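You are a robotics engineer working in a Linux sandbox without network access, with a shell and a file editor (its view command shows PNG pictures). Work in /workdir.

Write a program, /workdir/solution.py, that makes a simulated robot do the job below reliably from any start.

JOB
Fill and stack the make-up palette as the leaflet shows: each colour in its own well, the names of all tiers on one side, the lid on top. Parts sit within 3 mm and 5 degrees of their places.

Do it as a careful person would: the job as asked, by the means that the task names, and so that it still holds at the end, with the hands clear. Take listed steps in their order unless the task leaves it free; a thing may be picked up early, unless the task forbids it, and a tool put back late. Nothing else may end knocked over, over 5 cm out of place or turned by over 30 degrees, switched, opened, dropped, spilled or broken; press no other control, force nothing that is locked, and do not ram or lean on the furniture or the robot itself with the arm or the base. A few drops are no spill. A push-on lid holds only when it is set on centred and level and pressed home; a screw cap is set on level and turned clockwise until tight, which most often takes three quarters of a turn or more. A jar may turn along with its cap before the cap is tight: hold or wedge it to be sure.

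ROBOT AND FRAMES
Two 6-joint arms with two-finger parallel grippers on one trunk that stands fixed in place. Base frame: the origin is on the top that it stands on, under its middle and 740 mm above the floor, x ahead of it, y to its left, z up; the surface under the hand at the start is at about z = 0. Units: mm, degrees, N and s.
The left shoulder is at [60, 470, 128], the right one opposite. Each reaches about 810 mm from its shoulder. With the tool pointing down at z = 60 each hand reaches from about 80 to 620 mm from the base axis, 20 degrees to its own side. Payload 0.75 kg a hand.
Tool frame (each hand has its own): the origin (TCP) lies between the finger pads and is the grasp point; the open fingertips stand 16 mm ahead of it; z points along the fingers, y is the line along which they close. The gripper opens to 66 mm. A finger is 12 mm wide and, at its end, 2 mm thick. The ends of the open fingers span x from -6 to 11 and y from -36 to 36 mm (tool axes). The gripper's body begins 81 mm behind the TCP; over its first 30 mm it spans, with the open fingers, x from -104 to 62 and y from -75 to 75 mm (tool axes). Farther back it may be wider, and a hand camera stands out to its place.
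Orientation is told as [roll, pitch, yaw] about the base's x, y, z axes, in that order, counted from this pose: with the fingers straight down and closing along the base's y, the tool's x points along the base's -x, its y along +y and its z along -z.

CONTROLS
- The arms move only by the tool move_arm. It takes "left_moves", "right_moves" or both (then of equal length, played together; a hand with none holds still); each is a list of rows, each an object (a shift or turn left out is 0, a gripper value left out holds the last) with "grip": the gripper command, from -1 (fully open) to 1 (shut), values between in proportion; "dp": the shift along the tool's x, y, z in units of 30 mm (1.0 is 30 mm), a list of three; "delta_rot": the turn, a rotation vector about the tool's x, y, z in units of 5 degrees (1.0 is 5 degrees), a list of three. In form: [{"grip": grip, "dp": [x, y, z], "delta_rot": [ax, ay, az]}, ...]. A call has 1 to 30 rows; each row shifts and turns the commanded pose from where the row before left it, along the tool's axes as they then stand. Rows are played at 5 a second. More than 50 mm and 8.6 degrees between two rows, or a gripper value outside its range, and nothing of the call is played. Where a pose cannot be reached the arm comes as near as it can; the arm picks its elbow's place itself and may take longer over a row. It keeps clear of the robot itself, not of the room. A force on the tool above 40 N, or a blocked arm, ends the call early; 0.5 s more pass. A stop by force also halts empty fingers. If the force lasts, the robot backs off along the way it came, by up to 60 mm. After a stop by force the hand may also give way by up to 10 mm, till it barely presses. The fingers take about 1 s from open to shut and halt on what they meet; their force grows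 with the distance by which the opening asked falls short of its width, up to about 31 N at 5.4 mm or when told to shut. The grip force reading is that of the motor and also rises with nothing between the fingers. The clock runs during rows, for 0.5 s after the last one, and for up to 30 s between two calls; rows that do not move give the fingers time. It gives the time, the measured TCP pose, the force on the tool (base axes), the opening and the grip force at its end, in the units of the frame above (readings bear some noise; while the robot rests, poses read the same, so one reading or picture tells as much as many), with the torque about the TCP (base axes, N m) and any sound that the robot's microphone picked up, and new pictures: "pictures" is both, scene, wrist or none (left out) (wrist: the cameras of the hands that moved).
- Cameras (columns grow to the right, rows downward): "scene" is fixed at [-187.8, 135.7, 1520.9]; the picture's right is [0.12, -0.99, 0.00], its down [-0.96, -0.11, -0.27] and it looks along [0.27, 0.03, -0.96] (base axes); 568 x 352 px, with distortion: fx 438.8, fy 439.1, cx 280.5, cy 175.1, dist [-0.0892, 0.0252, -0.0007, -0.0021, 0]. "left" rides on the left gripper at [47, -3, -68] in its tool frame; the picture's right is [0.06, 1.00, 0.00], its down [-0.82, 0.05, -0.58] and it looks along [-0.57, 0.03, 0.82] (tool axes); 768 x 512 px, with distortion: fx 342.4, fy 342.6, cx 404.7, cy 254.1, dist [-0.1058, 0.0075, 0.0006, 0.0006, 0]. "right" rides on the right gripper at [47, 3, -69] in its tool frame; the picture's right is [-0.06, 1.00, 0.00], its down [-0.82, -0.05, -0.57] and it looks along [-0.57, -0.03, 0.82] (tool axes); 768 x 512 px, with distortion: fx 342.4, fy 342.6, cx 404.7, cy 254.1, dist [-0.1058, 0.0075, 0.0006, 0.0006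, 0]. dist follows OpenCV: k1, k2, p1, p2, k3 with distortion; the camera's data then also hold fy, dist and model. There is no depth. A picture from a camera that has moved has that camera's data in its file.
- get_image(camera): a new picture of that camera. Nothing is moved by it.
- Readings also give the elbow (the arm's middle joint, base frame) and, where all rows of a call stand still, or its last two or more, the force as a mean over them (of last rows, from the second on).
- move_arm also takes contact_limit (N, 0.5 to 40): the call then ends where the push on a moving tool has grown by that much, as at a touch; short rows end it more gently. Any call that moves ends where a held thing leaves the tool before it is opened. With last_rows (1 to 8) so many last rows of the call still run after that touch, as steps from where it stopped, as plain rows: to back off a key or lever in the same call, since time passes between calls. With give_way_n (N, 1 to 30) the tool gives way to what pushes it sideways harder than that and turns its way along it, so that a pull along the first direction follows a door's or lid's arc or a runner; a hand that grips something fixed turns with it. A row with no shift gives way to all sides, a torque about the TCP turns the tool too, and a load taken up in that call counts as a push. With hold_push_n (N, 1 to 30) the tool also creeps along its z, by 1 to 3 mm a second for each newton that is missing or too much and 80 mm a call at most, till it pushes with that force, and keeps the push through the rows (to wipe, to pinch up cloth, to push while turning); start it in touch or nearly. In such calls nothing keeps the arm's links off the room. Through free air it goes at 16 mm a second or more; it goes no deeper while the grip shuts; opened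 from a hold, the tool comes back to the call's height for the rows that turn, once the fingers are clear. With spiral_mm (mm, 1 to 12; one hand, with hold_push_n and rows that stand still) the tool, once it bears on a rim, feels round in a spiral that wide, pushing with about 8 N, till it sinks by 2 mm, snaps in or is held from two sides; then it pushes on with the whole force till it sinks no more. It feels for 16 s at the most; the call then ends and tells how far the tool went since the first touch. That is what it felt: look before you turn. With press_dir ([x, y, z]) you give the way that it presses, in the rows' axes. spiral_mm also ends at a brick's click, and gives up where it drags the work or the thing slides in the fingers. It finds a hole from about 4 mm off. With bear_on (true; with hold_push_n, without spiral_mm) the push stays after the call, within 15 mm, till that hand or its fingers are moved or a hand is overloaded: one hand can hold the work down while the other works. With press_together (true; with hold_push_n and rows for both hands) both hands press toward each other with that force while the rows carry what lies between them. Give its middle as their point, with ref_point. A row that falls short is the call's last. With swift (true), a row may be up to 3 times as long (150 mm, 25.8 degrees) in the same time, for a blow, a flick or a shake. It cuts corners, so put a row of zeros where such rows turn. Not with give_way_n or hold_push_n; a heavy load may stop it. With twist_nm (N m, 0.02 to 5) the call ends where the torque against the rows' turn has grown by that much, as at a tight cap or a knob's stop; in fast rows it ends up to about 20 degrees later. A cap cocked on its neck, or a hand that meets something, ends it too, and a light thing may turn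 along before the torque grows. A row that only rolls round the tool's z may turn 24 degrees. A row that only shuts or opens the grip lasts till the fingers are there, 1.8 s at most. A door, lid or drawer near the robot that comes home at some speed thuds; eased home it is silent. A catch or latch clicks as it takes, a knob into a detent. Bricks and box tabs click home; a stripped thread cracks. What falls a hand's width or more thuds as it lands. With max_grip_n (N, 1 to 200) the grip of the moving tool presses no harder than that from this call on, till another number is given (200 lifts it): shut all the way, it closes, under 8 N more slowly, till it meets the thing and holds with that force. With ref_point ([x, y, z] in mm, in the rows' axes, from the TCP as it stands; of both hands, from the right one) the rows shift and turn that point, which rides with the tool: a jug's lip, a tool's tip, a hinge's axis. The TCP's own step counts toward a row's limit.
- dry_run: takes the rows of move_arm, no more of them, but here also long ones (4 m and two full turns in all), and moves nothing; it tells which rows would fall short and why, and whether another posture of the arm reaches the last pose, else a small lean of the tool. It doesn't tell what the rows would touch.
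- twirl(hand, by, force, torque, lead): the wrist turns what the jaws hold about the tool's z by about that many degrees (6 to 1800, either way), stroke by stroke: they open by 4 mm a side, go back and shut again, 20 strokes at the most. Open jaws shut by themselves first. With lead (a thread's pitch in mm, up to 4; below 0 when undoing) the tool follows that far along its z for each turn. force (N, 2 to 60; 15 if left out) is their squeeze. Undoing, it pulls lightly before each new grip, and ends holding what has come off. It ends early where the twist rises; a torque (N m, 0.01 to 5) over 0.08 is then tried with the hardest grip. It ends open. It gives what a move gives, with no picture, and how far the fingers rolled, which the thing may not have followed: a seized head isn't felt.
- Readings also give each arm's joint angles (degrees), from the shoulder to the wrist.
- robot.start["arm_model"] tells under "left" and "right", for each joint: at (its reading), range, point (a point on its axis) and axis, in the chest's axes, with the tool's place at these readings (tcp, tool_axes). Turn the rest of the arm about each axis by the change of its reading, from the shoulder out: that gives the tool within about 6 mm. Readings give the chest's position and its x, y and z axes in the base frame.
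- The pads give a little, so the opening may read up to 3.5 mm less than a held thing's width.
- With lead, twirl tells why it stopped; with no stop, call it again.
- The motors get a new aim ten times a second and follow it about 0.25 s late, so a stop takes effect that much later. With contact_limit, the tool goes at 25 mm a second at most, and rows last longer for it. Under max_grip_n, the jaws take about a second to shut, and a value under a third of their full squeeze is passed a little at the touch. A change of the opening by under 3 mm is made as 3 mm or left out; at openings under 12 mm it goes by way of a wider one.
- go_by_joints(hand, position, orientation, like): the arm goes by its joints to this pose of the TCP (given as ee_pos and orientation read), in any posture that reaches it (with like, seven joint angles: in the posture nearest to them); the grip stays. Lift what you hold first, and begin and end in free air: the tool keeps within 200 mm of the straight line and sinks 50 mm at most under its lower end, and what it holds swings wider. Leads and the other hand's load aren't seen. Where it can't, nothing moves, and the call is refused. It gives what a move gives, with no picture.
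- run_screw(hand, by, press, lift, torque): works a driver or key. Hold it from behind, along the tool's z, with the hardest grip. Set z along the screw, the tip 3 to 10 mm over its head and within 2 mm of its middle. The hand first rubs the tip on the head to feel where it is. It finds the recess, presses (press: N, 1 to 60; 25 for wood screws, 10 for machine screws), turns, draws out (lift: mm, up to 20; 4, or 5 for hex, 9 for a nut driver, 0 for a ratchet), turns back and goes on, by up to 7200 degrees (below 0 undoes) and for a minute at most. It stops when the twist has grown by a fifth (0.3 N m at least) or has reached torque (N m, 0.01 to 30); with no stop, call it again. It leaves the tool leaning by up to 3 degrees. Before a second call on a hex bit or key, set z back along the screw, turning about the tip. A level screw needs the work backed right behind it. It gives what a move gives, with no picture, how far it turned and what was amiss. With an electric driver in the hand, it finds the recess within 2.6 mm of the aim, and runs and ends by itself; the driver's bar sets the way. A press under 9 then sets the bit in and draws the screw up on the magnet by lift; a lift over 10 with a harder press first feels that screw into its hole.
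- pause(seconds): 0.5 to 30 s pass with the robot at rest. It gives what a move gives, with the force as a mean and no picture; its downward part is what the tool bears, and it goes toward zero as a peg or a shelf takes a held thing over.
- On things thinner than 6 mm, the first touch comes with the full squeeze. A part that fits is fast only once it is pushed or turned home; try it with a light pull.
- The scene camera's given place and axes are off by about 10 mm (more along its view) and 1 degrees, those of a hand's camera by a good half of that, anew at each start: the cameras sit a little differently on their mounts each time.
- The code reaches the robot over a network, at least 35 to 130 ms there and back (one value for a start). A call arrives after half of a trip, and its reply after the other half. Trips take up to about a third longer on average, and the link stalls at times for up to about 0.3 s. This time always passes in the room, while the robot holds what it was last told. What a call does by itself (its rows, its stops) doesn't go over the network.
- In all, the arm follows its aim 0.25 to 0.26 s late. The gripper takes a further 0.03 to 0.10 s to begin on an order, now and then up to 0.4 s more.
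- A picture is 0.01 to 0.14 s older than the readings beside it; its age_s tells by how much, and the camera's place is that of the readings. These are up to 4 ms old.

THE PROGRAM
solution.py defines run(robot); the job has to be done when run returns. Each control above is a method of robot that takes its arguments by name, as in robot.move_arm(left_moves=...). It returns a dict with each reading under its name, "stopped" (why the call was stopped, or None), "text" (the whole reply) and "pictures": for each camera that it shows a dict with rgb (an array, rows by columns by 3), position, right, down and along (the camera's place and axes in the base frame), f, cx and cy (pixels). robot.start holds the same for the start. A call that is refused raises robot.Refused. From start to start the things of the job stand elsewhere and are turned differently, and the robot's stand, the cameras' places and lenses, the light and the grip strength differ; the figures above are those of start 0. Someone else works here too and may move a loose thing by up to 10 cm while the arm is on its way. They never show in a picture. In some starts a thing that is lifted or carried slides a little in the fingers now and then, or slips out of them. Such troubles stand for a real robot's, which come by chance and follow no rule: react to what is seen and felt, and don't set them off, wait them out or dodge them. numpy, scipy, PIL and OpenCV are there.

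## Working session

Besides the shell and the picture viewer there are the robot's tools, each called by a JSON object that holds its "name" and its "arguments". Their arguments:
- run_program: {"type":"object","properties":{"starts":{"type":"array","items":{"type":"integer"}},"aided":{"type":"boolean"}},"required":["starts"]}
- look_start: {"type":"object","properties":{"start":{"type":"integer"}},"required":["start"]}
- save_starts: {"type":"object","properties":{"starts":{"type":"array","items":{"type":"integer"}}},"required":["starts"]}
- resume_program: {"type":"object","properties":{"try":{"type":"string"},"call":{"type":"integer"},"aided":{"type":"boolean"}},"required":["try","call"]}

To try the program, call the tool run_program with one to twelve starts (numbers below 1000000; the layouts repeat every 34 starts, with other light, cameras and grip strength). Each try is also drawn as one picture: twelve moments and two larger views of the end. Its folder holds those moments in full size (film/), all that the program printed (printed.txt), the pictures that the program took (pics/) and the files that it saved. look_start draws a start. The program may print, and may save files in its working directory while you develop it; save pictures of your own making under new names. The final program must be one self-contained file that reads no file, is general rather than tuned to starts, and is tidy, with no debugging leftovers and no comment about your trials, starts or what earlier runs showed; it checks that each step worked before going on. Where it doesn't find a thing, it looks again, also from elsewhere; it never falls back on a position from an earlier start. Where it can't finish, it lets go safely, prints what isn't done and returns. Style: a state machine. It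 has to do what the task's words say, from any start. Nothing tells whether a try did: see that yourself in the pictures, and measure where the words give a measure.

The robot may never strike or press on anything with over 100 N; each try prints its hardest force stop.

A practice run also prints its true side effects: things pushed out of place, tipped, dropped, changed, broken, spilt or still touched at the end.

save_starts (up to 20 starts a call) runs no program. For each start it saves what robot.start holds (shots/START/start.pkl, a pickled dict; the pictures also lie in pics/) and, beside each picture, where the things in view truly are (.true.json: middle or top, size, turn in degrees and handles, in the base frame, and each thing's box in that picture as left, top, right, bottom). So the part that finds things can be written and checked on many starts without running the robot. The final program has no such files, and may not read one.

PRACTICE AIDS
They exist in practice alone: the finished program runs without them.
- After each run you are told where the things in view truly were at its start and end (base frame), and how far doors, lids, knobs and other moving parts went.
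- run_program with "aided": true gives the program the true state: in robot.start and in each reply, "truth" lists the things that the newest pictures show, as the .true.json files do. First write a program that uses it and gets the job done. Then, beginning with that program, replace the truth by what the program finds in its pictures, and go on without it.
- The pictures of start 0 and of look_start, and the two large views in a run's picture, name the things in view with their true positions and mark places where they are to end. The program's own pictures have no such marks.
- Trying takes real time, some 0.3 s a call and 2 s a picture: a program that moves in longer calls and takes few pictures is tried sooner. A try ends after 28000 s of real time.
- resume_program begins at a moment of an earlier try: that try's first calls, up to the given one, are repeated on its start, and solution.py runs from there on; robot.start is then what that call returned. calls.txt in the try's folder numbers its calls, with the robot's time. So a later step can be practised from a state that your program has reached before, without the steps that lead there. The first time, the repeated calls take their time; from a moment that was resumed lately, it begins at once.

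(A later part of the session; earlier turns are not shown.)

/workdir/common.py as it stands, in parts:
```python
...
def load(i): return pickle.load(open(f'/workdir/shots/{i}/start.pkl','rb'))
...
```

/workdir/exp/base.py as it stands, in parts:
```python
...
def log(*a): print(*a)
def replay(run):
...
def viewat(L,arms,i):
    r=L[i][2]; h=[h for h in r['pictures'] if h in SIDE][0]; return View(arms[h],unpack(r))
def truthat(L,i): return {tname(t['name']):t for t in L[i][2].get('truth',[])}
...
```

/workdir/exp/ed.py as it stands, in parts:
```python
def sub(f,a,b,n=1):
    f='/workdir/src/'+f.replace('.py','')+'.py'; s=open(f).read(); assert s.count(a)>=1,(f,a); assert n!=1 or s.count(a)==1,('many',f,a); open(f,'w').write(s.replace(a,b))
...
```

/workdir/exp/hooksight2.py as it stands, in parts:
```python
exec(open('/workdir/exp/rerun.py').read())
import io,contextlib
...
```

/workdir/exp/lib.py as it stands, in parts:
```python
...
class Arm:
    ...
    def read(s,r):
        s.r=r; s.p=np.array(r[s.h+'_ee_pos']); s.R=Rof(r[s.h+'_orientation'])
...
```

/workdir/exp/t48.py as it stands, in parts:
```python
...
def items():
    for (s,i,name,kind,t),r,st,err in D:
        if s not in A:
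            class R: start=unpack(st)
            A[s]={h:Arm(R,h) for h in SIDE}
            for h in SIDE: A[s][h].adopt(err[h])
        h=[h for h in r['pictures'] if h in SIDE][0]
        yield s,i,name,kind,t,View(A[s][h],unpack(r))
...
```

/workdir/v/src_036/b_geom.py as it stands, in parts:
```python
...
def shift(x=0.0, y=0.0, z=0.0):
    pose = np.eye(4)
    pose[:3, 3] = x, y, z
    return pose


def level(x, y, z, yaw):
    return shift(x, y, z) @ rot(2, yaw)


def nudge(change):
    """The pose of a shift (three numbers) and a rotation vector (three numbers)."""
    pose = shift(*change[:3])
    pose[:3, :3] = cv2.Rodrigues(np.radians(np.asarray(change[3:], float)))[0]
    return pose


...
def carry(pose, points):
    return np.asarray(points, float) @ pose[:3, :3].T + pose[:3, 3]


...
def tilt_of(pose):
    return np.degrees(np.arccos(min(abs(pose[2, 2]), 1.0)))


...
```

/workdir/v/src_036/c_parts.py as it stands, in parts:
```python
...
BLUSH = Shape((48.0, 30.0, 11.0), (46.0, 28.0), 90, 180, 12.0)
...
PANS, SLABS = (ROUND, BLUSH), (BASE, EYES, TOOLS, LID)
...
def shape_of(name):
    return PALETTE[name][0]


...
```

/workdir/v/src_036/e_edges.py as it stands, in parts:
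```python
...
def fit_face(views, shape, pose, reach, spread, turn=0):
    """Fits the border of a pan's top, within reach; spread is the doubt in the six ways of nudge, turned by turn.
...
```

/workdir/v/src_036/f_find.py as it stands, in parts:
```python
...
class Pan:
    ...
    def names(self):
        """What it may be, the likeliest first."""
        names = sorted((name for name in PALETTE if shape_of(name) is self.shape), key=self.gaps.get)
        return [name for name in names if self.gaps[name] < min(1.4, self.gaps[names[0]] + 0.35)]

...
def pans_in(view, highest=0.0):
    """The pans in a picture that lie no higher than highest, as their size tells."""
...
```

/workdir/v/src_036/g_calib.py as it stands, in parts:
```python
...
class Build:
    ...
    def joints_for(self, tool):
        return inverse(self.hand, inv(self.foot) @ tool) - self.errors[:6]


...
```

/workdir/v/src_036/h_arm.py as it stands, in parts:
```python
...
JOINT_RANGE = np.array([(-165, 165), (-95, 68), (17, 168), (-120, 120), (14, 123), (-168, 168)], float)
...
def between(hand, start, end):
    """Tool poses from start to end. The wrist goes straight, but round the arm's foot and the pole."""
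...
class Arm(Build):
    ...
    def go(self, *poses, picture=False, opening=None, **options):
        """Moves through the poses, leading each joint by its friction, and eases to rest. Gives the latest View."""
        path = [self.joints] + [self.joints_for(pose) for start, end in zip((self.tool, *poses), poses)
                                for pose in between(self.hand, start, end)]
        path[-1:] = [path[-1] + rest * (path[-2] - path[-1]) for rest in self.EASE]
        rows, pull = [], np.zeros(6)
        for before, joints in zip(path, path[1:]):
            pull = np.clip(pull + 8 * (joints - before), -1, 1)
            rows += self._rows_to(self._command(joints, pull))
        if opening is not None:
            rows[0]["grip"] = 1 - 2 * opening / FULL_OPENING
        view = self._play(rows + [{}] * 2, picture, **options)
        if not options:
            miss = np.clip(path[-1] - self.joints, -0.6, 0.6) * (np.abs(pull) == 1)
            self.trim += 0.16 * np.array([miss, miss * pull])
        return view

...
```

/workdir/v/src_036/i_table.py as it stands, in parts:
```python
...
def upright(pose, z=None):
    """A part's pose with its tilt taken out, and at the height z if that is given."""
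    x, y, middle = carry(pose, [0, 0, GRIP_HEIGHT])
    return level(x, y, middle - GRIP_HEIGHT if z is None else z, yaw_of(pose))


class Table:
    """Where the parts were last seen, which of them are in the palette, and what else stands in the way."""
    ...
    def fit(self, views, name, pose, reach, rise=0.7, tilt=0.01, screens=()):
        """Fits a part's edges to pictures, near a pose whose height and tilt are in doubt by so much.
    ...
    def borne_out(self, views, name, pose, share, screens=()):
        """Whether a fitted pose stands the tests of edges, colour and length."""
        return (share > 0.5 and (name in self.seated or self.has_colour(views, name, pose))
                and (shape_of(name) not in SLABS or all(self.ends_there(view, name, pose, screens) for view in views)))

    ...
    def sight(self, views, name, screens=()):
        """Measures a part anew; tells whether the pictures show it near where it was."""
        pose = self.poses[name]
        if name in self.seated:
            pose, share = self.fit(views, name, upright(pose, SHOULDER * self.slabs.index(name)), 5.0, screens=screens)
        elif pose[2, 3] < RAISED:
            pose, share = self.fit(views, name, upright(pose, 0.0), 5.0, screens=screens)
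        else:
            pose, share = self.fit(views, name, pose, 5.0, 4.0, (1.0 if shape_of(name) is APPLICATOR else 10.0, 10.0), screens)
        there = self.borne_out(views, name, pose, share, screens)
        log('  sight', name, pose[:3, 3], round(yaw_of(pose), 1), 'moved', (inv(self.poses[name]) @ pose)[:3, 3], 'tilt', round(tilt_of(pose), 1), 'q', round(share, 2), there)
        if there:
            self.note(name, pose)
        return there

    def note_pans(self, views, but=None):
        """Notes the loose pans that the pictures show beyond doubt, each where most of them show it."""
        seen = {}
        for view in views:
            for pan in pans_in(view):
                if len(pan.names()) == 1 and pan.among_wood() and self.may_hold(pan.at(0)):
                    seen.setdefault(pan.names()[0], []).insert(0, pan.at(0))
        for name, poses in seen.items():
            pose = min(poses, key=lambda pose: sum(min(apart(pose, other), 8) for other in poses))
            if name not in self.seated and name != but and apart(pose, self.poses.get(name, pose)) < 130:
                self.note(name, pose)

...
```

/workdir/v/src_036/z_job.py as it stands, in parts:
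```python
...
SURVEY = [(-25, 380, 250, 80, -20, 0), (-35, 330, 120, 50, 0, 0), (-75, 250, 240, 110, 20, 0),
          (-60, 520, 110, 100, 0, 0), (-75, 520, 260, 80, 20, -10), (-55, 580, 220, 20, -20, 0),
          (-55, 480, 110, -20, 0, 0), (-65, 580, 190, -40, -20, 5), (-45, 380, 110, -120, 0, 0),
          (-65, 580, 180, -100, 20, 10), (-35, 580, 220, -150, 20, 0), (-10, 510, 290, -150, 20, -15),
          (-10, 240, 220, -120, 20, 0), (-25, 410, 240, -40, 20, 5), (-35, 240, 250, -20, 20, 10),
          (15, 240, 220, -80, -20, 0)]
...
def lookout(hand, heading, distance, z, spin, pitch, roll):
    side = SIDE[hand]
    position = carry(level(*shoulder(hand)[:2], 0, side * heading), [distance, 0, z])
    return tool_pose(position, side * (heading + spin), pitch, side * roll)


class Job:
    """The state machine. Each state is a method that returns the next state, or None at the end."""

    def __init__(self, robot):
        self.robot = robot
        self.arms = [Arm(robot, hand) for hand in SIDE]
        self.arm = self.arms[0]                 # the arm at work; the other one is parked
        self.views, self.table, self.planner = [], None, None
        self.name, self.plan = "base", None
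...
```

```bash
cd /workdir; cat src/e_edges.py src/f_find.py
```

```text
# ------------------------------------------------------------------------------------------- edges

def image_normals(view, points, tangents):
    pixels = view.project(points)
    along = view.project(points + 0.1 * tangents) - pixels
    return pixels, along[:, ::-1] * [-1, 1] / np.maximum(length(along), 1e-9)[:, None]


def edge_profiles(view, pixels, normals, reach):
    """The colour gradient across edges: offsets in pixels, gradients, and where they are in sight."""
    offsets = np.arange(-reach - 0.5, reach + 0.6, 0.5)
    line = pixels[:, None] + offsets[:, None] * normals[:, None]
    sideways = normals[:, None, ::-1] * [-1, 1]
    colours = sum(sample(view.rgb, line + k * sideways) for k in (-1.5, 0, 1.5)) / 3
    gradients = (colours[:, 2:] - colours[:, :-2]) / np.sqrt(colours.mean((1, 2), keepdims=True) + 20)
    return offsets[1:-1], gradients, view.shows(line[:, 1:-1])


def peaks_of(offsets, strength):
    """Marks the local maxima of profiles and gives their places between the samples."""
    before, here, after = strength[:, :-2], strength[:, 1:-1], strength[:, 2:]
    places = offsets[1:-1] + 0.25 * (after - before) / np.maximum(2 * here - before - after, 1e-6)
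    return np.where((here > before) & (here >= after), here, 0.0), places


def fit_face(views, shape, pose, reach, spread, turn=0):
    """Fits the border of a pan's top, within reach; spread is the doubt in the six ways of nudge, turned by turn.

    The first edge from the inside, by hue or by brightness too, is the colour's or else the metal rim's.
    Gives the pose and the share of the whole border that was found where the pose has it."""
    points, outward = shape.border(2.0)
    points = points * [1, 1, 0]
    top, total = pose @ shift(z=shape.size[2]), len(points) * len(views)
    tangents = np.cross([0, 0, 1], outward) @ top[:3, :3].T

    def moved(x):
        return top @ rot(2, turn) @ nudge(x) @ rot(2, -turn)

    def fitted(brightness, rim):
        found = []
        for view, pixels, normals, offsets, gradients, shown in profiles:
            strength, places = peaks_of(offsets, length(gradients - (1 - brightness) * gradients.mean(2, keepdims=True)))
            strength *= shown[:, 1:-1]
            clear = strength > np.maximum(0.15, 0.35 * strength.max(1, keepdims=True))
            edges = pixels + places[np.arange(len(points)), clear.argmax(1)][:, None] * normals
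            good = clear.any(1) & view.shows(pixels)
            found.append((view, (points + rim * outward)[good], edges[good], normals[good]))

        def misfit(x):
            return np.concatenate([((view.project(carry(moved(x), border)) - edges) * normals).sum(1) / 0.5
                                   for view, border, edges, normals in found])

        x = solve(misfit, change, spread, width=1.5)
        errors = misfit(x)
        cost = np.log1p((errors / 1.5) ** 2).sum() + total - len(errors) + ((x / spread) ** 2).sum()
        return cost, x, (np.abs(errors) < 2).sum() / total

    change = np.zeros(6)
    for window in (reach, reach / 2 + 0.5, 1.5):
        profiles = []
        for view in views:
            scale = view.focal[0] / length(top[:3, 3] - view.camera[:3, 3])
            pixels, normals = image_normals(view, carry(moved(change), points), tangents)
            profiles.append((view, pixels, normals, *edge_profiles(view, pixels, normals, np.ceil(window * scale + 1.5))))
        fits = [fitted(brightness, rim) for brightness in (1.0, 0.15) for rim in (0.0, (shape.size[1] - shape.face[1]) / 2)]
        _, change, share = min(fits, key=lambda fit: fit[0])
    return moved(change) @ shift(z=-shape.size[2]), share


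def slab_edges(shape, eye, filled):
    """The edges of a tier or the lid that can be seen from eye: points and outward normals."""
    def seen(edge, least=-9.0, most=9.0):
        points, normals = edge
        lean = ((eye - points) * normals).sum(1) / (eye[2] - points[:, 2])
        return [array[(least < lean) & (lean < most)] for array in edge]

    (a, b), top = np.array(shape.face) / 2, shape.size[2]
    ledge = ring(shape.size[0] / 2, shape.size[1] / 2, 3.0, SHOULDER, step=2.0 if shape is TOOLS else 4.0)
    edges = [seen(ledge, least=-0.85 if shape.wells else -9.0),
             seen(ring(shape.size[0] / 2, shape.size[1] / 2, 3.0, 0.3, step=6.0), least=0.15)]
    if shape.wells:
        edges += [seen(ring(a, b, 2.0, SHOULDER), least=0.3), seen(ring(a, b, 2.0, top - CHAMFER), least=-1.0),
                  ring(a - CHAMFER, b - CHAMFER, 2.0, top, step=6.0)]
    for centre in set(shape.wells) - set(filled):
        edges += [seen(ring(*shape.well, top - CHAMFER, centre), most=1.0),
                  seen(ring(*shape.well, SHOULDER + 0.3, centre), most=-0.3),
                  ring(*np.array(shape.well) + CHAMFER, top, centre, step=6.0)]
    return [np.vstack(arrays) for arrays in zip(*edges)]


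def applicator_edges(eye):
    """The outline of an applicator's handle and of its two tips as seen from eye."""
    def outline(a, b, radius, centre=0.0):
        points, normals = ring(a, b, radius, middle, centre, step=1.5)
        lean = ((eye - points) * normals).sum(1, keepdims=True) / (eye[2] - middle)
        rounding = radius * ((normals - lean * [0, 0, 1]) / np.hypot(1, lean) - normals)
        points = points + rounding - np.sign(lean) * [0, 0, middle - 0.2 - radius]
        clear = (lean[:, 0] < 0) | (np.abs(normals[:, 0]) < 0.3) | (normals[:, 0] * centre > 0)
        clear &= np.abs(points[:, 0]) > 27 if centre * eye[0] < 0 else True
        return points[clear], normals[clear]

    a, b, middle = np.array(APPLICATOR.size) / 2
    edges = [outline(*np.array(APPLICATOR.face) / 2, 2.0)] + [outline(8.7, b, 3.2, side * (a - 8.7)) for side in (-1, 1)]
    return [np.vstack(arrays) for arrays in zip(*edges)]


def edges_in_sight(view, shape, pose, contents, screens):
    """The edges of a part and of its contents that a picture shows: points and outward normals.

    contents are the shapes and places of the parts in its wells; screens are the shapes and poses of parts in front."""
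    def shown(points, normals, screens):
        clear = view.shows(view.project(carry(pose, points)), screens)
        return points[clear], normals[clear]

    eye, filled = carry(inv(pose), view.camera[:3, 3]), [place[0, 3] for _, place in contents]
    own = applicator_edges(eye) if shape is APPLICATOR else slab_edges(shape, eye, filled)
    edges = [shown(*own, [*screens, *((part, pose @ place) for part, place in contents)])]
    for part, place in contents:
        points, normals = applicator_edges(eye - place[:3, 3]) if part is APPLICATOR else part.border(4.0)
        proud = points[:, 2] > DEPTH
        edges.append(shown(carry(place, points[proud]), normals[proud], screens))
    return [np.vstack(arrays) for arrays in zip(*edges)]


def best_step(slopes, offsets, profiles, window, ways):
    """The two shifts and the turn, within a window, that lay the edges on the strongest gradients."""
    grid = np.linspace(-window, window, 2 * int(np.ceil(window / 0.5)) + 1)
    steps = np.array(list(itertools.product(grid, grid, 0.7 * grid))) @ np.eye(6)[ways]
    smooth = cv2.GaussianBlur(profiles, (7, 1), 1.2)
    places = np.clip(np.rint((steps @ slopes.T - offsets[0]) * 2), 0, len(offsets) - 1).astype(int)
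    return steps[smooth[np.arange(len(slopes)), places].sum(1).argmax()]


def fit_edges(views, shape, pose, reach, spread, contents=(), screens=(), ways=(0, 1, 5)):
    """Fits a tier, the lid or an applicator to the edges in pictures, as fit_face does a pan; it searches three ways.

    Gives the pose and the share that was found of the edges in sight, or less if crosswise ones are missing.
    The white tier's edges are not missed where it burns out in a picture."""
    change, spread = np.zeros(6), np.array(spread, float)
    for window in (reach, 1.0):
        slopes, profiles, crosswise, burnt = [], [], [], []
        now = pose @ nudge(change)
        for view in views:
            points, outward = edges_in_sight(view, shape, now, contents, screens)
            pixels, normals = image_normals(view, carry(now, points), np.cross([0, 0, 1], outward) @ now[:3, :3].T)
            slopes.append(np.transpose([((view.project(carry(now @ nudge(d), points)) - pixels) * normals).sum(1) * 10
                                        for d in np.eye(6) / 10]))
            offsets, gradients, shown = edge_profiles(view, pixels, normals, np.ceil(window * 6))
            profiles.append(np.sqrt(np.minimum(length(gradients), 2.0) * shown + 0.03))
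            crosswise.extend(np.abs(outward[:, 0]) > 0.7)
            burnt.extend((sample(view.rgb, pixels).min(1) > CLIPPED) & (shape is TOOLS))
        slopes, profiles = np.vstack(slopes), np.vstack(profiles).astype(np.float32)
        if len(slopes) < 30:
            return pose, 0.0
        few = slice(None, None, len(slopes) // 400 + 1)
        step = best_step(slopes[few], offsets, profiles[few], window, list(ways))
        strength, places = peaks_of(offsets, profiles)
        weight = np.maximum(strength - 0.35, 0)
        for blur in (1.5, 1.0, 0.8, 0.7, 0.7, 0.7):
            gaps = places - (slopes @ step)[:, None]
            pull = weight * np.exp(-0.5 * (gaps / blur) ** 2)
            trust = pull.sum(1) / (pull.sum(1) + 0.15)
            gap = (pull * gaps).sum(1) / (pull.sum(1) + 1e-9)
            information = (slopes.T * trust) @ slopes / 4 + np.diag(spread ** -2)
            step += np.linalg.solve(information, slopes.T @ (trust * gap) / 4 - (change + step) / spread ** 2)
        change += step
    due = np.where(burnt, trust + 0.2, 1.0)
    share = trust.sum() / due.sum()
    return pose @ nudge(change), min(share, (trust[crosswise].sum() + 8 * share) / (due[crosswise].sum() + 8))


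def looks_shifted(before, view, shape, held):
    """Whether the part between the fingers looks shifted against an earlier picture of it."""
    area = np.zeros(view.free.shape, np.uint8)
    top = view.project(carry(view.tool @ held, shape.outline(0.3, shape.size[2])))
    rows, columns = np.nonzero(cv2.fillConvexPoly(area, cv2.convexHull(np.int32(top)), 1) * view.free)
    old, new = np.sqrt(before.slopes()[rows, columns]), np.sqrt(view.slopes())
    likeness = {down: np.corrcoef(old, new[(rows + down) % len(new), columns])[0, 1] for down in range(-12, 13)}
    return likeness[0] < max(0.45, max(likeness.values()) - 0.1)


def fit_held(view, shape, held, turn):
    """Fits a part between the fingers, where it can only slide along the pads and swing about the closing line.

    Gives its pose in the tool's frame and how well that is borne out. A slide has to show plainly to count."""
    fits = []
    for reach, slack in ((1.5, 0.04), (5.0, 4.0)):
        spread = np.array([slack, 0.2, slack, 0.3, 1.5 * slack, 0.3])
        if shape in PANS:
            fits.append(fit_face([view], shape, view.tool @ held, reach, spread, turn))
        else:
            fits.append(fit_edges([view], shape, view.tool @ held, reach, spread, ways=(0, 2, 4)))
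    pose, share = fits[int(fits[1][1] > fits[0][1] + 0.1)]
    return inv(view.tool) @ pose, share

# ----------------------------------------------------------------------------------- finding parts

LEGIBLE = 0.035                                 # lettering that is surely a name


def plain_patches(view):
    """The small plain patches of a picture: the pixels of their borders, and their colours."""
    slope = view.slopes()
    for limit in (0.1, 0.16, 0.28, 0.5):
        plain = cv2.morphologyEx(np.uint8((slope < limit) & (view.free > 0)), cv2.MORPH_OPEN, np.ones((3, 3)))
        count, labels, boxes, _ = cv2.connectedComponentsWithStats(plain, connectivity=4)
        for label in range(1, count):
            left, top, wide, high, area = boxes[label]
            if 60 < area < 40000:
                window = np.s_[max(top - 4, 0):top + high + 4, max(left - 4, 0):left + wide + 4]
                patch = np.uint8(labels[window] == label)
                grown = cv2.dilate(patch, cv2.getStructuringElement(cv2.MORPH_ELLIPSE, (5, 5)))
                border = max(cv2.findContours(grown, cv2.RETR_EXTERNAL, cv2.CHAIN_APPROX_NONE)[0], key=len)[:, 0]
                border = border + np.array([window[1].start, window[0].start], float)
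                if view.shows(border).mean() > 0.9:
                    yield border, np.median(view.rgb[window][patch > 0], 0)


def pan_within(view, border):
    """The shape of a pan whose top has this border in the picture, and its pose; or two Nones."""
    eye, height = view.camera[:3, 3], ROUND.size[2]
    points = view.on_plane(border, height)
    if length(points - eye).max() > min(560.0, 3.0 * eye[2]):
        return None, None
    flat = np.float32(points[:, :2])
    middle, (long, short), yaw = cv2.minAreaRect(flat)
    if long < short:
        long, short, yaw = short, long, yaw + 90
    fill = cv2.contourArea(flat) / max(long * short, 1.0)
    if long < 1.25 * short and 0.72 < fill < 0.87:
        shape = ROUND
    elif 1.35 * short < long < 2.0 * short and fill > 0.85:
        shape = BLUSH
    else:
        return None, None
    top = eye + (np.r_[middle, height] - eye) * shape.face[0] / long
    return shape, level(*top - [0, 0, height], yaw)


@dataclass
class Pan:
    """A pan in a picture; gaps tells how unlike each part's colour it is."""
    view: View
    shape: Shape
    pose: np.ndarray
    gaps: dict

    def names(self):
        """What it may be, the likeliest first."""
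        names = sorted((name for name in PALETTE if shape_of(name) is self.shape), key=self.gaps.get)
        return [name for name in names if self.gaps[name] < min(1.4, self.gaps[names[0]] + 0.35)]

    def at(self, z):
        """Its pose, moved along the line of sight till its underside is at this height."""
        height = self.shape.size[2]
        top = self.view.on_plane(self.view.project(carry(self.pose, [0, 0, height])), z + height)
        return level(*top[:2], z, yaw_of(self.pose))

    def among_wood(self):
        around = carry(self.at(0), self.shape.outline(16.0))
        return self.view.is_wood(self.view.colours(around)).sum() >= 0.3 * len(around)


def gaps_of(view, rgb):
    return {name: float(view.gap(rgb, colour)) for name, (_, colour) in PALETTE.items()}


def pans_in(view, highest=0.0):
    """The pans in a picture that lie no higher than highest, as their size tells."""
    eye, pans = view.camera[:3, 3], []
    for border, rgb in plain_patches(view):
        shape, pose = pan_within(view, border)
        if shape and -0.3 * eye[2] < pose[2, 3] < highest + 0.2 * eye[2]:
            pan = Pan(view, shape, pose, gaps_of(view, rgb))
            if pan.names() and all(apart(other.at(0), pan.at(0)) > 8 for other in pans):
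                pan.pose, share = fit_face([view], shape, pose, 2.5, (3, 3, 10, 3, 3, 5))
                if share > 0.75:
                    pans.append(pan)
    return pans


def lettering(view, pose):
    """How strong the fine pattern is where a tier would have its name; 0 if that is out of sight."""
    along, up = np.meshgrid(np.arange(-24, 24, 0.5), np.arange(5.5, 11, 1.0))
    pixels = view.project(carry(pose, np.stack([along, np.full_like(along, -BASE.size[1] / 2), up], -1)))
    grey = np.log(sample(view.rgb, pixels).mean(2) + 20)
    return np.median((np.abs(grey - cv2.blur(grey, (13, 1))) * view.shows(pixels)).mean(0))


class Map:
    """What several pictures show on a level plane, cell by cell."""

    CELL = 3.0

    def __init__(self, views, z, low=(-90.0, -640.0), high=(780.0, 780.0)):
        self.low = np.array(low)
        xs, ys = (np.arange(a, b, self.CELL) for a, b in zip(low, high))
        self.points = np.stack(np.broadcast_arrays(xs[None], ys[:, None], z), -1)
        self.layers = []
        for view in views:
            slant = (view.camera[2, 3] - z) / length(self.points - view.camera[:3, 3])
            near = slant > 0.35
            pixels = view.project(self.points[near])
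            shown = view.shows(pixels)
            near[near] = shown
            self.layers.append((view, near, slant[near] ** 2, sample(view.rgb, pixels[shown])))

    def votes(self, test):
        """From -1 where no picture passes the test to 1 where all do; 0 where none shows the cell."""
        votes, weights = np.zeros((2, *self.points.shape[:2]), np.float32)
        for view, cells, weight, rgb in self.layers:
            votes[cells] += np.where(test(view, rgb), weight, -weight)
            weights[cells] += weight
        return votes / (weights + 0.02)

    def coloured(self, colour):
        return self.votes(lambda view, rgb: (view.gap(rgb, colour) < 1.3) & ~view.is_wood(rgb))

    def places(self, name, count):
        """The best few places for a slab or an applicator: (score, x, y, yaw)."""
        own, wood = self.coloured(PALETTE[name][1]), self.votes(View.is_wood)
        if shape_of(name) is APPLICATOR:
            return self._match([(own, (0, 0), (20, 4.6), 0.3), (self.coloured(SPONGE), (28, 99), (38, 4.6), 0.4),
                                (own, (42, 9), (48, 15), -0.15), (wood, (42, 9), (48, 15), 0.15)], 51, 5.0, count)
        return self._match([(own, (0, 0), (99, 26), 0.5),
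                            (own, (103, 30), (112, 39), -0.25), (wood, (103, 30), (112, 39), 0.25)], 120, 3.0, count)

    def _match(self, frames, reach, step, count):
        """frames are votes, the inner and outer half sizes of the area in which they count, and a weight."""
        grid = np.meshgrid(*[np.arange(-reach, reach + 1, self.CELL)] * 2)
        best, yaws = np.full((2, *self.points.shape[:2]), -1.0)
        for yaw in np.arange(0, 180, step):
            along, across = np.abs(np.einsum("ij,jkl->ikl", rot(2, -yaw)[:2, :2], grid))
            score = 0
            for votes, inner, outer, weight in frames:
                kernel = np.float32((along < outer[0]) & (across < outer[1]) & ~((along < inner[0]) & (across < inner[1])))
                score = score + cv2.filter2D(votes, -1, kernel * weight / kernel.sum(), borderType=cv2.BORDER_CONSTANT)
            yaws[score > best] = yaw
            best = np.maximum(best, score)
        found = []
        for _ in range(count):
            cell = np.unravel_index(best.argmax(), best.shape)
            found.append((best[cell], *self.points[cell][:2], yaws[cell]))
            best[length(self.points - self.points[cell]) < reach / 3] = -1
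        return found
```

```bash
cd /workdir; cat src/g_calib.py; python3 - <<'E'
import pickle,glob
s=pickle.load(open(glob.glob('/workdir/shots/*/start.pkl')[0],'rb'))
for h in ('left','right'):
    m=s['arm_model'][h]
    print([j['range'] for j in (m['joints'] if isinstance(m,dict) and 'joints' in m else m)])
E
cat exp/inject.py exp/ed.py mk.sh
```

```text
# ------------------------------------------------------------------------------------- calibration

class Build:
    """How an arm truly stands: the errors of its joint readings, its camera's mount and its foot."""

    SPREAD = np.array([1.0, 0.5, 0.5, 2.5, 2.5, 2.5,  5.0, 5.0, 6.0, 0.5, 0.5, 0.5,  4.0, 4.0, 1.5, 0.4, 0.4])

    def __init__(self, hand, start):
        self.hand = hand
        self.drawn_mount = inv(read_tool(start, hand)) @ read_camera(start["pictures"][hand])
        self.drawn_mount[:3, 3] = 47.0, -3.0 * SIDE[hand], -68.0
        self.adopt(np.zeros(len(self.SPREAD)))

    def adopt(self, errors):
        self.errors = np.array(errors)
        self.mount = self.mount_with(errors[6:12])
        self.foot = shift(*shoulder(self.hand)) @ nudge([*errors[12:], 0]) @ shift(*-shoulder(self.hand))

    def mount_with(self, change):
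        return shift(*change[:3]) @ self.drawn_mount @ nudge([0, 0, 0, *change[3:]])

    def true_pose(self, joints):
        return self.foot @ forward(self.hand, joints + self.errors[:6])

    def joints_for(self, tool):
        return inverse(self.hand, inv(self.foot) @ tool) - self.errors[:6]


class FingerOutline:
    """The edges of the fingers in a picture; they tell how the camera sits on the hand."""

    def __init__(self, view):
        points, tangents = [], []
        for side, edge in zip((-1, 1), view.finger_edges()):
            shares = np.linspace(0.3, 0.93, 10), np.linspace(0.2, 0.8, 6), np.linspace(0.07, 0.9, 10)
            for a, b, share in zip(edge, edge[1:], shares):
                points.append(a + share[:, None] * (b - a))
                tangents.append(np.tile(side * (b - a) / length(b - a), (len(share), 1)))
        self.view, self.points = view, np.vstack(points)
        _, self.normals = image_normals(view, carry(view.tool, self.points), np.vstack(tangents) @ view.tool[:3, :3].T)
        self.change = self._search()
        for reach in (6, 3, 3):
            pixels = self._pixels(self.change)
            offsets, gradients, _ = edge_profiles(view, pixels, self.normals, reach)
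            strength, places = peaks_of(offsets, gradients.mean(2))
            self.found = strength.max(1) > 0.4
            self.edges = pixels + places[np.arange(len(pixels)), strength.argmax(1)][:, None] * self.normals
            self.change = solve(lambda x: self.misfit(x) / 0.4, self.change, Build.SPREAD[6:12], width=2)
        self.quality = np.exp(-self.misfit(self.change) ** 2).sum() / len(self.points)

    def _pixels(self, change):
        return self.view.pixels(carry(inv(self.view.arm.mount_with(change)), self.points))

    def _search(self):
        bright = cv2.GaussianBlur(np.log(self.view.rgb.max(2) + 10), (0, 0), 1.5)
        shifts = np.array(list(itertools.product(np.arange(-16, 16.1), np.arange(-14, 14.1), np.arange(-21, 21.1, 1.5))))
        pixels = self.view.pixels(carry(inv(self.view.arm.drawn_mount), self.points[::2] - shifts[:, None]))
        step = sample(bright, pixels + 3 * self.normals[::2]) - sample(bright, pixels - 3 * self.normals[::2])
        return np.r_[shifts[np.minimum(step, 0.5).sum(1).argmax()], 0, 0, 0]

    def misfit(self, change):
        return ((self._pixels(change) - self.edges) * self.normals).sum(1)[self.found]


def calibrate(arms, views):
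    """Fits both arms' errors so that all pictures agree on where the pans lie; tells whether they do."""
    fingers = []
    for arm in arms:
        outlines = [FingerOutline(view) for view in [view for view in views if view.arm is arm][:4]]
        fingers.append(max(outlines, key=lambda outline: outline.quality))
        arm.adopt(np.r_[arm.errors[:6], fingers[-1].change, arm.errors[12:]])
    for view in views:
        view.update()
    sightings = [(k, pan.names()[0], carry(pan.at(0), [0, 0, ROUND.size[2]]))
                 for k, view in enumerate(views) for pan in pans_in(view) if pan.among_wood()]
    names = sorted({name for _, name, _ in sightings})
    if len(names) < 4:
        return False
    places = []
    for name in names:
        points = np.array([point for _, other, point in sightings if other == name])
        places.append(points[np.minimum(length(points - points[:, None]), 40).sum(1).argmin()])
    in_view = [k for k, _, _ in sightings]
    of_pan = [names.index(name) for _, name, _ in sightings]
    pixels = np.array([views[k].project(point) for k, _, point in sightings])
    size = len(Build.SPREAD)

    def misfit(x):
        for k, arm in enumerate(arms):
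            arm.adopt(x[k * size:(k + 1) * size])
        cameras = inv(np.array([view.arm.true_pose(view.joints) @ view.arm.mount for view in views]))[in_view]
        points = (np.array(places) + x[2 * size:].reshape(-1, 2) @ np.eye(3)[:2])[of_pan]
        return views[0].pixels(np.einsum("nij,nj->ni", cameras[:, :3, :3], points) + cameras[:, :3, 3]) - pixels

    def residuals(x):
        pans = misfit(x).ravel() / 0.5
        return np.concatenate([pans, *(outline.misfit(arm.errors[6:12]) for arm, outline in zip(arms, fingers))])

    x = np.concatenate([arm.errors for arm in arms] + [np.zeros(2 * len(names))])
    for width in (40, 12, 4, 2):
        x = solve(residuals, x, np.r_[Build.SPREAD, Build.SPREAD, [100] * 2 * len(names)], rounds=3, width=width)
    errors = length(misfit(x))
    for view in views:
        view.update()
    log('  calibration', [(np.percentile(errors[[views[k].arm is arm for k in in_view]], [50, 90]), round(f.quality, 2), arm.errors) for arm, f in zip(arms, fingers)])
    return all(sum(views[k].arm is arm and error < 1.5 for k, error in zip(in_view, errors)) >= 20 for arm in arms)


# ===== practice only: forced drops =====
import sys as _s
class _Dropper:
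    def __init__(s,robot):
        s._r=robot; s.start=robot.start; s.Refused=robot.Refused; s.job=None; s.rng=np.random.default_rng(int(abs(robot.start['left_ee_pos'][0]*1000+robot.start['right_ee_pos'][1]*77))+_SEED)
    def __getattr__(s,name): return getattr(s._r,name)
    def move_arm(s,**k):
        job=s.job; f=_s._getframe(1); st=None
        while f:
            if f.f_code.co_name in('lift','align'): st=f.f_code.co_name; break
            f=f.f_back
        key=[x for x in k if x.endswith('_moves')][0]; rows=k[key]; hand=key[:-6]
        if st and job.held is not None and len(rows)>5 and s.rng.random()<_RATE*(0.25 if len(rows)<11 else 1)*(job.setbacks[job.name]<3):
            n=int(s.rng.integers(2,len(rows)-3)); rows=[dict(r) for r in rows[:n+2]]; rows[n]['grip']=1-2*min(job.width+7,66)/66
            r=s._r.move_arm(**{key:rows,'pictures':'none'})
            r=s._r.go_by_joints(hand=hand,position=r[hand+'_ee_pos'],orientation=r[hand+'_orientation'],like=r[hand+'_joint angles'])
            print('  INJECT',job.name,REC.n,'z',round(r[hand+'_ee_pos'][2]))
            return dict(r,stopped='the held thing left the tool (forced)')
        return s._r.move_arm(**k)
_RATE,_SEED=0.4,0
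def run(robot):
    d=_Dropper(robot); d.job=Job(d); d.job.run()
def sub(f,a,b,n=1):
    f='/workdir/src/'+f.replace('.py','')+'.py'; s=open(f).read(); assert s.count(a)>=1,(f,a); assert n!=1 or s.count(a)==1,('many',f,a); open(f,'w').write(s.replace(a,b))
def block(f,a,b,new):
    f='/workdir/src/'+f.replace('.py','')+'.py'; s=open(f).read(); i=s.index(a); j=s.index(b,i+1) if b else len(s); open(f,'w').write(s[:i]+new+s[j:])
#!/bin/bash
# mk.sh [experiment file]  -> solution.py with the dev harness; mk.sh final -> tidy program
cd /workdir
if [ "$1" = final ]; then cat src/*.py | grep -v '^ *log(' > solution.py
elif [ -n "$1" ]; then cat src/*.py "$@" exp/devtail.py > solution.py
else cat src/*.py exp/devtail.py > solution.py; fi
python -m py_compile solution.pyTraceback (most recent call last):
  File "<stdin>", line 5, in <module>
TypeError: string indices must be integers, not 'str'
```

```bash
cd /workdir; python3 - <<'E' | cut -c1-600
import pickle,glob
s=pickle.load(open(glob.glob('/workdir/shots/*/start.pkl')[0],'rb'))
m=s['arm_model']['left']
print({k:(v['range'] if isinstance(v,dict) else '') for k,v in m.items()} if isinstance(m,dict) else m)
print(m.keys())
E
grep -h -B3 "ended early (" runs/0{28,29,30,31,32,33,34,35}_*/out.txt | grep "ended early" | sed 's/^[a-z ]*: //' | cut -c1-70 | sort | uniq -c | sort -rn | head
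```

```text
{'at': '', 'range': '', 'point': '', 'axis': '', 'slides': '', 'tcp': '', 'tool_axes': ''}
dict_keys(['at', 'range', 'point', 'axis', 'slides', 'tcp', 'tool_axes'])
      2 lift ended early (stopped in row 8 (right hand): the held thing left t
      2 align ended early (stopped in row 5 (left hand): the held thing left t
      2 a move ended early (stopped in row 8 (right hand): the held thing left
      1 lower ended early (stopped in row 6 (left hand): the held thing left t
      1 lift ended early (stopped in row 7 (left hand): the held thing left th
      1 lift ended early (stopped in row 6 (right hand): the held thing left t
      1 lift ended early (stopped in row 5 (right hand): the held thing left t
      1 lift ended early (stopped in row 5 (left hand): the held thing left th
      1 grasp ended early (stopped in row 3 (left hand): the held thing left t
      1 align ended early (stopped in row 5 (right hand): the held thing left grep: runs/029_*/out.txt: No such file or directory
```

```bash
cd /workdir; python3 - <<'E' | cut -c1-600
import pickle,glob
s=pickle.load(open(glob.glob('/workdir/shots/*/start.pkl')[0],'rb'))
m=s['arm_model']['left']
print(m['range'],m['at'])
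E
for f in runs/0{2,3}[0-5]_*/out.txt runs/02[6-9]_*/out.txt; do grep -A4 "held thing left" $f | grep -v STOPPED | grep "ended early" | sed "s|^|$f |" | cut -c6-120; done
```

```text
[[-175.0, 175.0], [-104.0, 70.0], [0.0, 0.0], [2.0, 178.0], [-175.0, 175.0], [-105.0, 126.0], [-175.0, 175.0]] [31.5, -4.3, 0.0, 92.91, -0.07, 91.99, 31.32]
022_start14/out.txt white tier: a move ended early (stopped in row 7 (right hand): the held thing left the tool; th
024_start17/out.txt yellow pan: a move ended early (stopped in row 30 (left hand): the held thing left the tool; th
024_start24/out.txt yellow pan: a move ended early (stopped in row 4 (right hand): the held thing left the tool; th
025_start17/out.txt orange blush: a move ended early (stopped in row 13 (left hand): the held thing left the tool; 
025_start17/out.txt pink tier: a move ended early (stopped in row 5 (left hand): the held thing left the tool; the 
025_start17/out.txt white tier: a move ended early (stopped in row 13 (right hand): the held thing left the tool; t
025_start24/out.txt teal tier: a move ended early (stopped in row 11 (left hand): the held thing left the tool; the
031_start32/out.txt pink blush: a move ended early (stopped in row 10 (left hand): the held thing left the tool; th
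031_start32/out.txt white tier: a move ended early (stopped in row 8 (right hand): the held thing left the tool; th
032_start102/out.txt pink blush: align ended early (stopped in row 4 (left hand): the held thing left the tool; the
032_start102/out.txt beige blush: align ended early (stopped in row 5 (left hand): the held thing left the tool; th
032_start118/out.txt lid: lift ended early (stopped in row 6 (right hand): the held thing left the tool; the comman
032_start120/out.txt orange blush: lower ended early (stopped in row 6 (left hand): the held thing left the tool; t
033_start102/out.txt beige blush: lift ended early (stopped in row 5 (left hand): the held thing left the tool; the
033_start102/out.txt beige blush: align ended early (stopped in row 5 (left hand): the held thing left the tool; th
033_start102/out.txt lid: lift ended early (stopped in row 7 (left hand): the held thing left the tool; the command
033_start122/out.txt orange blush: align ended early (stopped in row 17 (left hand): the held thing left the tool; 
033_start122/out.txt orange blush: grasp ended early (stopped in row 3 (left hand): the held thing left the tool; t
034_start108/out.txt white tier: lift ended early (stopped in row 8 (right hand): the held thing left the tool; the
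034_start108/out.txt white tier: lift ended early (stopped in row 8 (right hand): the held thing left the tool; the
034_start108/out.txt white tier: lift ended early (stopped in row 5 (right hand): the held thing left the tool; the
035_start113/out.txt lid: align ended early (stopped in row 5 (right hand): the held thing left the tool; the comma
026_start0/out.txt beige blush: a move ended early (stopped in row 5 (left hand): the held thing left the tool; the
028_start10/out.txt beige blush: a move ended early (stopped in row 8 (right hand): the held thing left the tool; t
```

```bash
cd /workdir; cat > /tmp/a.py <<'E'
import sys; sys.path.insert(0,'/workdir/exp')
from base import *
L,arms=replay('036_start126')
flat=level(321.5,66.3,0,166)
for c in (136,137,139,140,146,147,156,175,184):
    if not L[c][2].get('pictures'): continue
    v=viewat(L,arms,c); t=truthat(L,c).get('orange blush')
    P=[p for p in pans_in(v,21) if 'orange blush' in p.names()]
    print(c,v.camera[:3,3],'pans',[(p.pose[:3,3].round(1),round(tilt_of(p.pose))) for p in P])
    for z,sp in ((0,(5,5,.7,.01,.01,5)),(0,(5,5,8,20,20,5)),(6,(5,5,8,20,20,5))):
        pose=shift(z=z)@flat; out=[]
        for k in range(2):
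            pose,q=fit_face([v],BLUSH,pose,5.0,np.array(sp)); out.append((carry(pose,[0,0,5.5]).round(1),round(tilt_of(pose)),round(q,2)))
        print('   ',out)
E
timeout 500 python3 /tmp/a.py 2>&1 | grep -v calibration | cut -c1-200
```

```text
137 [368.23  62.78 143.39] pans []
    [(array([320.9,  67.5,   5.7]), 0, np.float64(0.44)), (array([321. ,  67.5,   5.8]), 0, np.float64(0.44))]
    [(array([325.8,  67.1,  16.5]), 29, np.float64(1.0)), (array([325.9,  67.1,  16.5]), 29, np.float64(1.0))]
    [(array([325.8,  67.1,  16.4]), 29, np.float64(1.0)), (array([325.8,  67.1,  16.5]), 29, np.float64(1.0))]
140 [278.68  71.5  143.59] pans []
    [(array([324.2,  68. ,   5.6]), 0, np.float64(0.47)), (array([324.3,  68. ,   5.4]), 0, np.float64(0.5))]
    [(array([317.9,  69.2,  19.1]), 2, np.float64(0.58)), (array([316.9,  69.5,  21. ]), 3, np.float64(0.53))]
    [(array([319. ,  69.7,  15. ]), 4, np.float64(0.56)), (array([317.6,  69.2,  19.7]), 2, np.float64(0.56))]
147 [364.79  61.65 143.35] pans []
    [(array([321.1,  67.5,   5.3]), 0, np.float64(0.47)), (array([321. ,  67.5,   5.2]), 0, np.float64(0.5))]
    [(array([325.7,  67. ,  16.5]), 29, np.float64(1.0)), (array([325.7,  67. ,  16.6]), 29, np.float64(1.0))]
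    [(array([325.7,  67. ,  16.6]), 29, np.float64(1.0)), (array([325.7,  67. ,  16.6]), 29, np.float64(1.0))]
156 [279.76  71.77 143.94] pans []
    [(array([324.3,  67.9,   5.6]), 0, np.float64(0.47)), (array([324.2,  67.9,   5.7]), 0, np.float64(0.47))]
    [(array([320. ,  68.6,  12.8]), 10, np.float64(0.47)), (array([318.7,  69.3,  16. ]), 7, np.float64(0.56))]
    [(array([318.9,  69.1,  15.7]), 8, np.float64(0.53)), (array([318.6,  69.4,  16.1]), 7, np.float64(0.56))]
175 [399.27  52.36 116.38] pans [(array([323.5,  67.4,  11.6]), 26)]
    [(array([324.5,  67. ,   5.4]), 0, np.float64(0.39)), (array([324.4,  67. ,   5.2]), 0, np.float64(0.42))]
    [(array([325.5,  67.1,  16. ]), 29, np.float64(1.0)), (array([325.5,  67.1,  16. ]), 29, np.float64(1.0))]
    [(array([320. ,  68.2,   9.6]), 30, np.float64(0.81)), (array([325.5,  67.1,  16. ]), 29, np.float64(1.0))]
184 [244.21  82.12 114.35] pans []
    [(array([324. ,  67.4,   5.2]), 0, np.float64(0.39)), (array([324.2,  67.4,   5.1]), 0, np.float64(0.39))]
    [(array([320.8,  68.2,   9.5]), 4, np.float64(0.5)), (array([321.2,  68.1,   9.2]), 4, np.float64(0.47))]
    [(array([316.2,  68.6,  15.7]), 18, np.float64(0.47)), (array([316.3,  68.6,  15.8]), 18, np.float64(0.44))]
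```

```bash
cd /workdir; cat > /tmp/e.py <<'E'
import sys; sys.path.insert(0,'/workdir/exp')
from ed import *
sub('i_table',"""        there = self.borne_out(views, name, pose, share, screens)
        log(""","""        if shape_of(name) in PANS and share < 0.65:
            pose, share = self._leaning(views, name) or (pose, share)
        there = self.borne_out(views, name, pose, share, screens)
        log(""")
sub('i_table',"""    def note_pans(self, views, but=None):""","""    def _leaning(self, views, name):
        \"\"\"The fit of a pan that leans on something, if the pictures show that beyond doubt.\"\"\"
        flat = upright(self.poses[name])
        for tilt in (0, 0), (0, 25), (0, -25), (25, 0), (-25, 0):
            pose, share = self.fit(views, name, flat @ nudge([0, 0, 6, *tilt, 0]), 5.0, 8.0, 20.0)
            if share > 0.9 and tilt_of(pose) < 45:
                return pose, share
        return None

    def note_pans(self, views, but=None):""")
sub('h_arm',"""        path = [self.joints] + [self.joints_for(pose) for start, end in zip((self.tool, *poses), poses)
                                for pose in between(self.hand, start, end)]
""","""        way = [pose for start, end in zip((self.tool, *poses), poses) for pose in between(self.hand, start, end)]
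        path = [self.joints] + [np.clip(self.joints_for(pose), *(JOINT_RANGE + [-1, 1]).T) for pose in way]
""")
E
python3 /tmp/e.py
cat > /tmp/a.py <<'E'
import sys; sys.path.insert(0,'/workdir/exp')
from base import *
L,arms=replay('036_start126')
T=Table.__new__(Table); T.seated=['base']
for c in (137,140,147,156,175,184):
    T.poses={'orange blush':level(321.5,66.3,0,166)}
    v=viewat(L,arms,c); t0=time.time(); T.sight([v],'orange blush'); print(c,round(time.time()-t0,2))
# how far are the survey's poses (and the shifted ones) from the joints' ends?
a=arms['left']
exec(open('/workdir/src/z_job.py').read().split('class Job')[0])
for k in range(4):
    J=np.array([a.joints_for(lookout('left',*row+np.array([4,-10,10,10,0,0])*k)) for row in SURVEY]); print(k,J.min(0).round(),J.max(0).round())
E
timeout 500 python3 /tmp/a.py 2>&1 | grep -v calibration | cut -c1-200
```

```text
  sight orange blush [323.19  67.5   11.63] 166.1 moved [-1.35 -1.57 11.63] tilt 29.1 q 1.0 True
137 0.08
  sight orange blush [323.33  67.52  10.99] 166.0 moved [-1.48 -1.63 10.99] tilt 28.5 q 1.0 True
140 0.15
  sight orange blush [323.02  67.36  11.75] 166.1 moved [-1.21 -1.4  11.75] tilt 29.1 q 1.0 True
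147 0.08
  sight orange blush [323.28  67.34  11.27] 166.0 moved [-1.47 -1.44 11.27] tilt 28.6 q 1.0 True
156 0.15
  sight orange blush [322.86  67.49  11.22] 166.1 moved [-1.03 -1.49 11.22] tilt 28.6 q 1.0 True
175 0.15
  sight orange blush [324.04  67.38  -0.32] 168.0 moved [-2.2  -1.66 -0.32] tilt 0.0 q 0.39 False
184 0.23
0 [-72. -27.  34. -23.  69. -97.] [ 31.  41. 120.  25. 111. 150.]
1 [ -69.  -27.   22.  -21.   71. -107.] [ 36.  43. 118.  28. 117. 144.]
2 [ -65.  -31.   16.  -19.   72. -117.] [ 40.  46. 119.  30. 124. 137.]
3 [ -62.  -35.   16.  -18.   74. -127.] [ 44.  50. 119.  31. 129. 129.]
```

```bash
cd /workdir; ls runs/035_start110 runs/035_start110/film; ls runs/035_start110/pics | tail -4; cat exp/sumry.py; ./mk.sh; cp -r src v/src_037
```

```text
runs/035_start110:
calls.txt
film
film.png
log.pk
out.txt
pics
printed.txt
solution.py

runs/035_start110/film:
00_0s.png
01_40s.png
02_68s.png
03_108s.png
04_167s.png
05_246s.png
06_313s.png
07_439s.png
08_547s.png
09_755s.png
10_886s.png
11_987s.png
467_right.json
467_right.png
471_right.json
471_right.png
import sys,glob,re,numpy as np
np.set_printoptions(precision=2,suppress=True,linewidth=200)
vec=lambda s:np.array(s.split(),float)
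G=[];H=[];A=[];D=[];C=[];N=[]
for d in sorted(sum((glob.glob(f'/workdir/runs/{p}*') for p in sys.argv[1:]),[])):
    T=open(d+'/out.txt').read().splitlines(); st='';ev=[];n=0
    for l in T:
        m=re.match(r'([A-Z_]+) (.*) \[call (\d+)\]',l)
        if m:
            st=m; 
            if m[1]=='LOWER': n=0
            continue
        if l.startswith('  at grasp'): A.append(vec(re.search(r'\[(.*?)\]',l)[1]))
        elif l.startswith('  at '): n+=1
        elif l.startswith('  gripped'): G.append(vec(re.search(r'\[(.*?)\]',l)[1]))
        elif l.startswith('  down'): D.append(vec(re.search(r'\[(.*?)\]',l)[1])); N.append(n)
        elif l.startswith('  held'):
            s=float(re.search(r'slid (\S+)',l)[1]); H.append(s)
            if s>2: ev.append(f'   ~{st[2]}@{st[3]} '+l.strip()[:90])
        elif l.startswith('  STOPPED') and 'LOWER' in st[1]: ev.append(f'   ~{st[2]}@{st[3]} '+l.strip()[:70])
        elif l.startswith('  check'):
            m=re.search(r'TRUE \[(.*?)\] yaw (\S+) tilt (\S+)',l)
            if m and (abs(vec(m[1])).max()>1.9 or float(m[3])>0): ev.append(f'   !{st[2]}@{st[3]} '+l.strip()[:110])
        elif not l.startswith(' '): ev.append(f'   {st[1]}@{st[3]} '+l[:110])
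    print(d.split('/')[-1],'calls',st[3],'relays',sum('spot [' in l for l in T)); print('\n'.join(ev))
for n,x in (('at grasp',A),('gripped',G),('down',D)):
    x=np.array(x); print(n,len(x),'xy',np.percentile(np.hypot(x[:,0],x[:,1]),[50,90,100]),'z',np.percentile(x[:,2],[0,10,50,90,100]))
print('stages',np.bincount(N),'slid',np.percentile(H,[50,90,97]))
```

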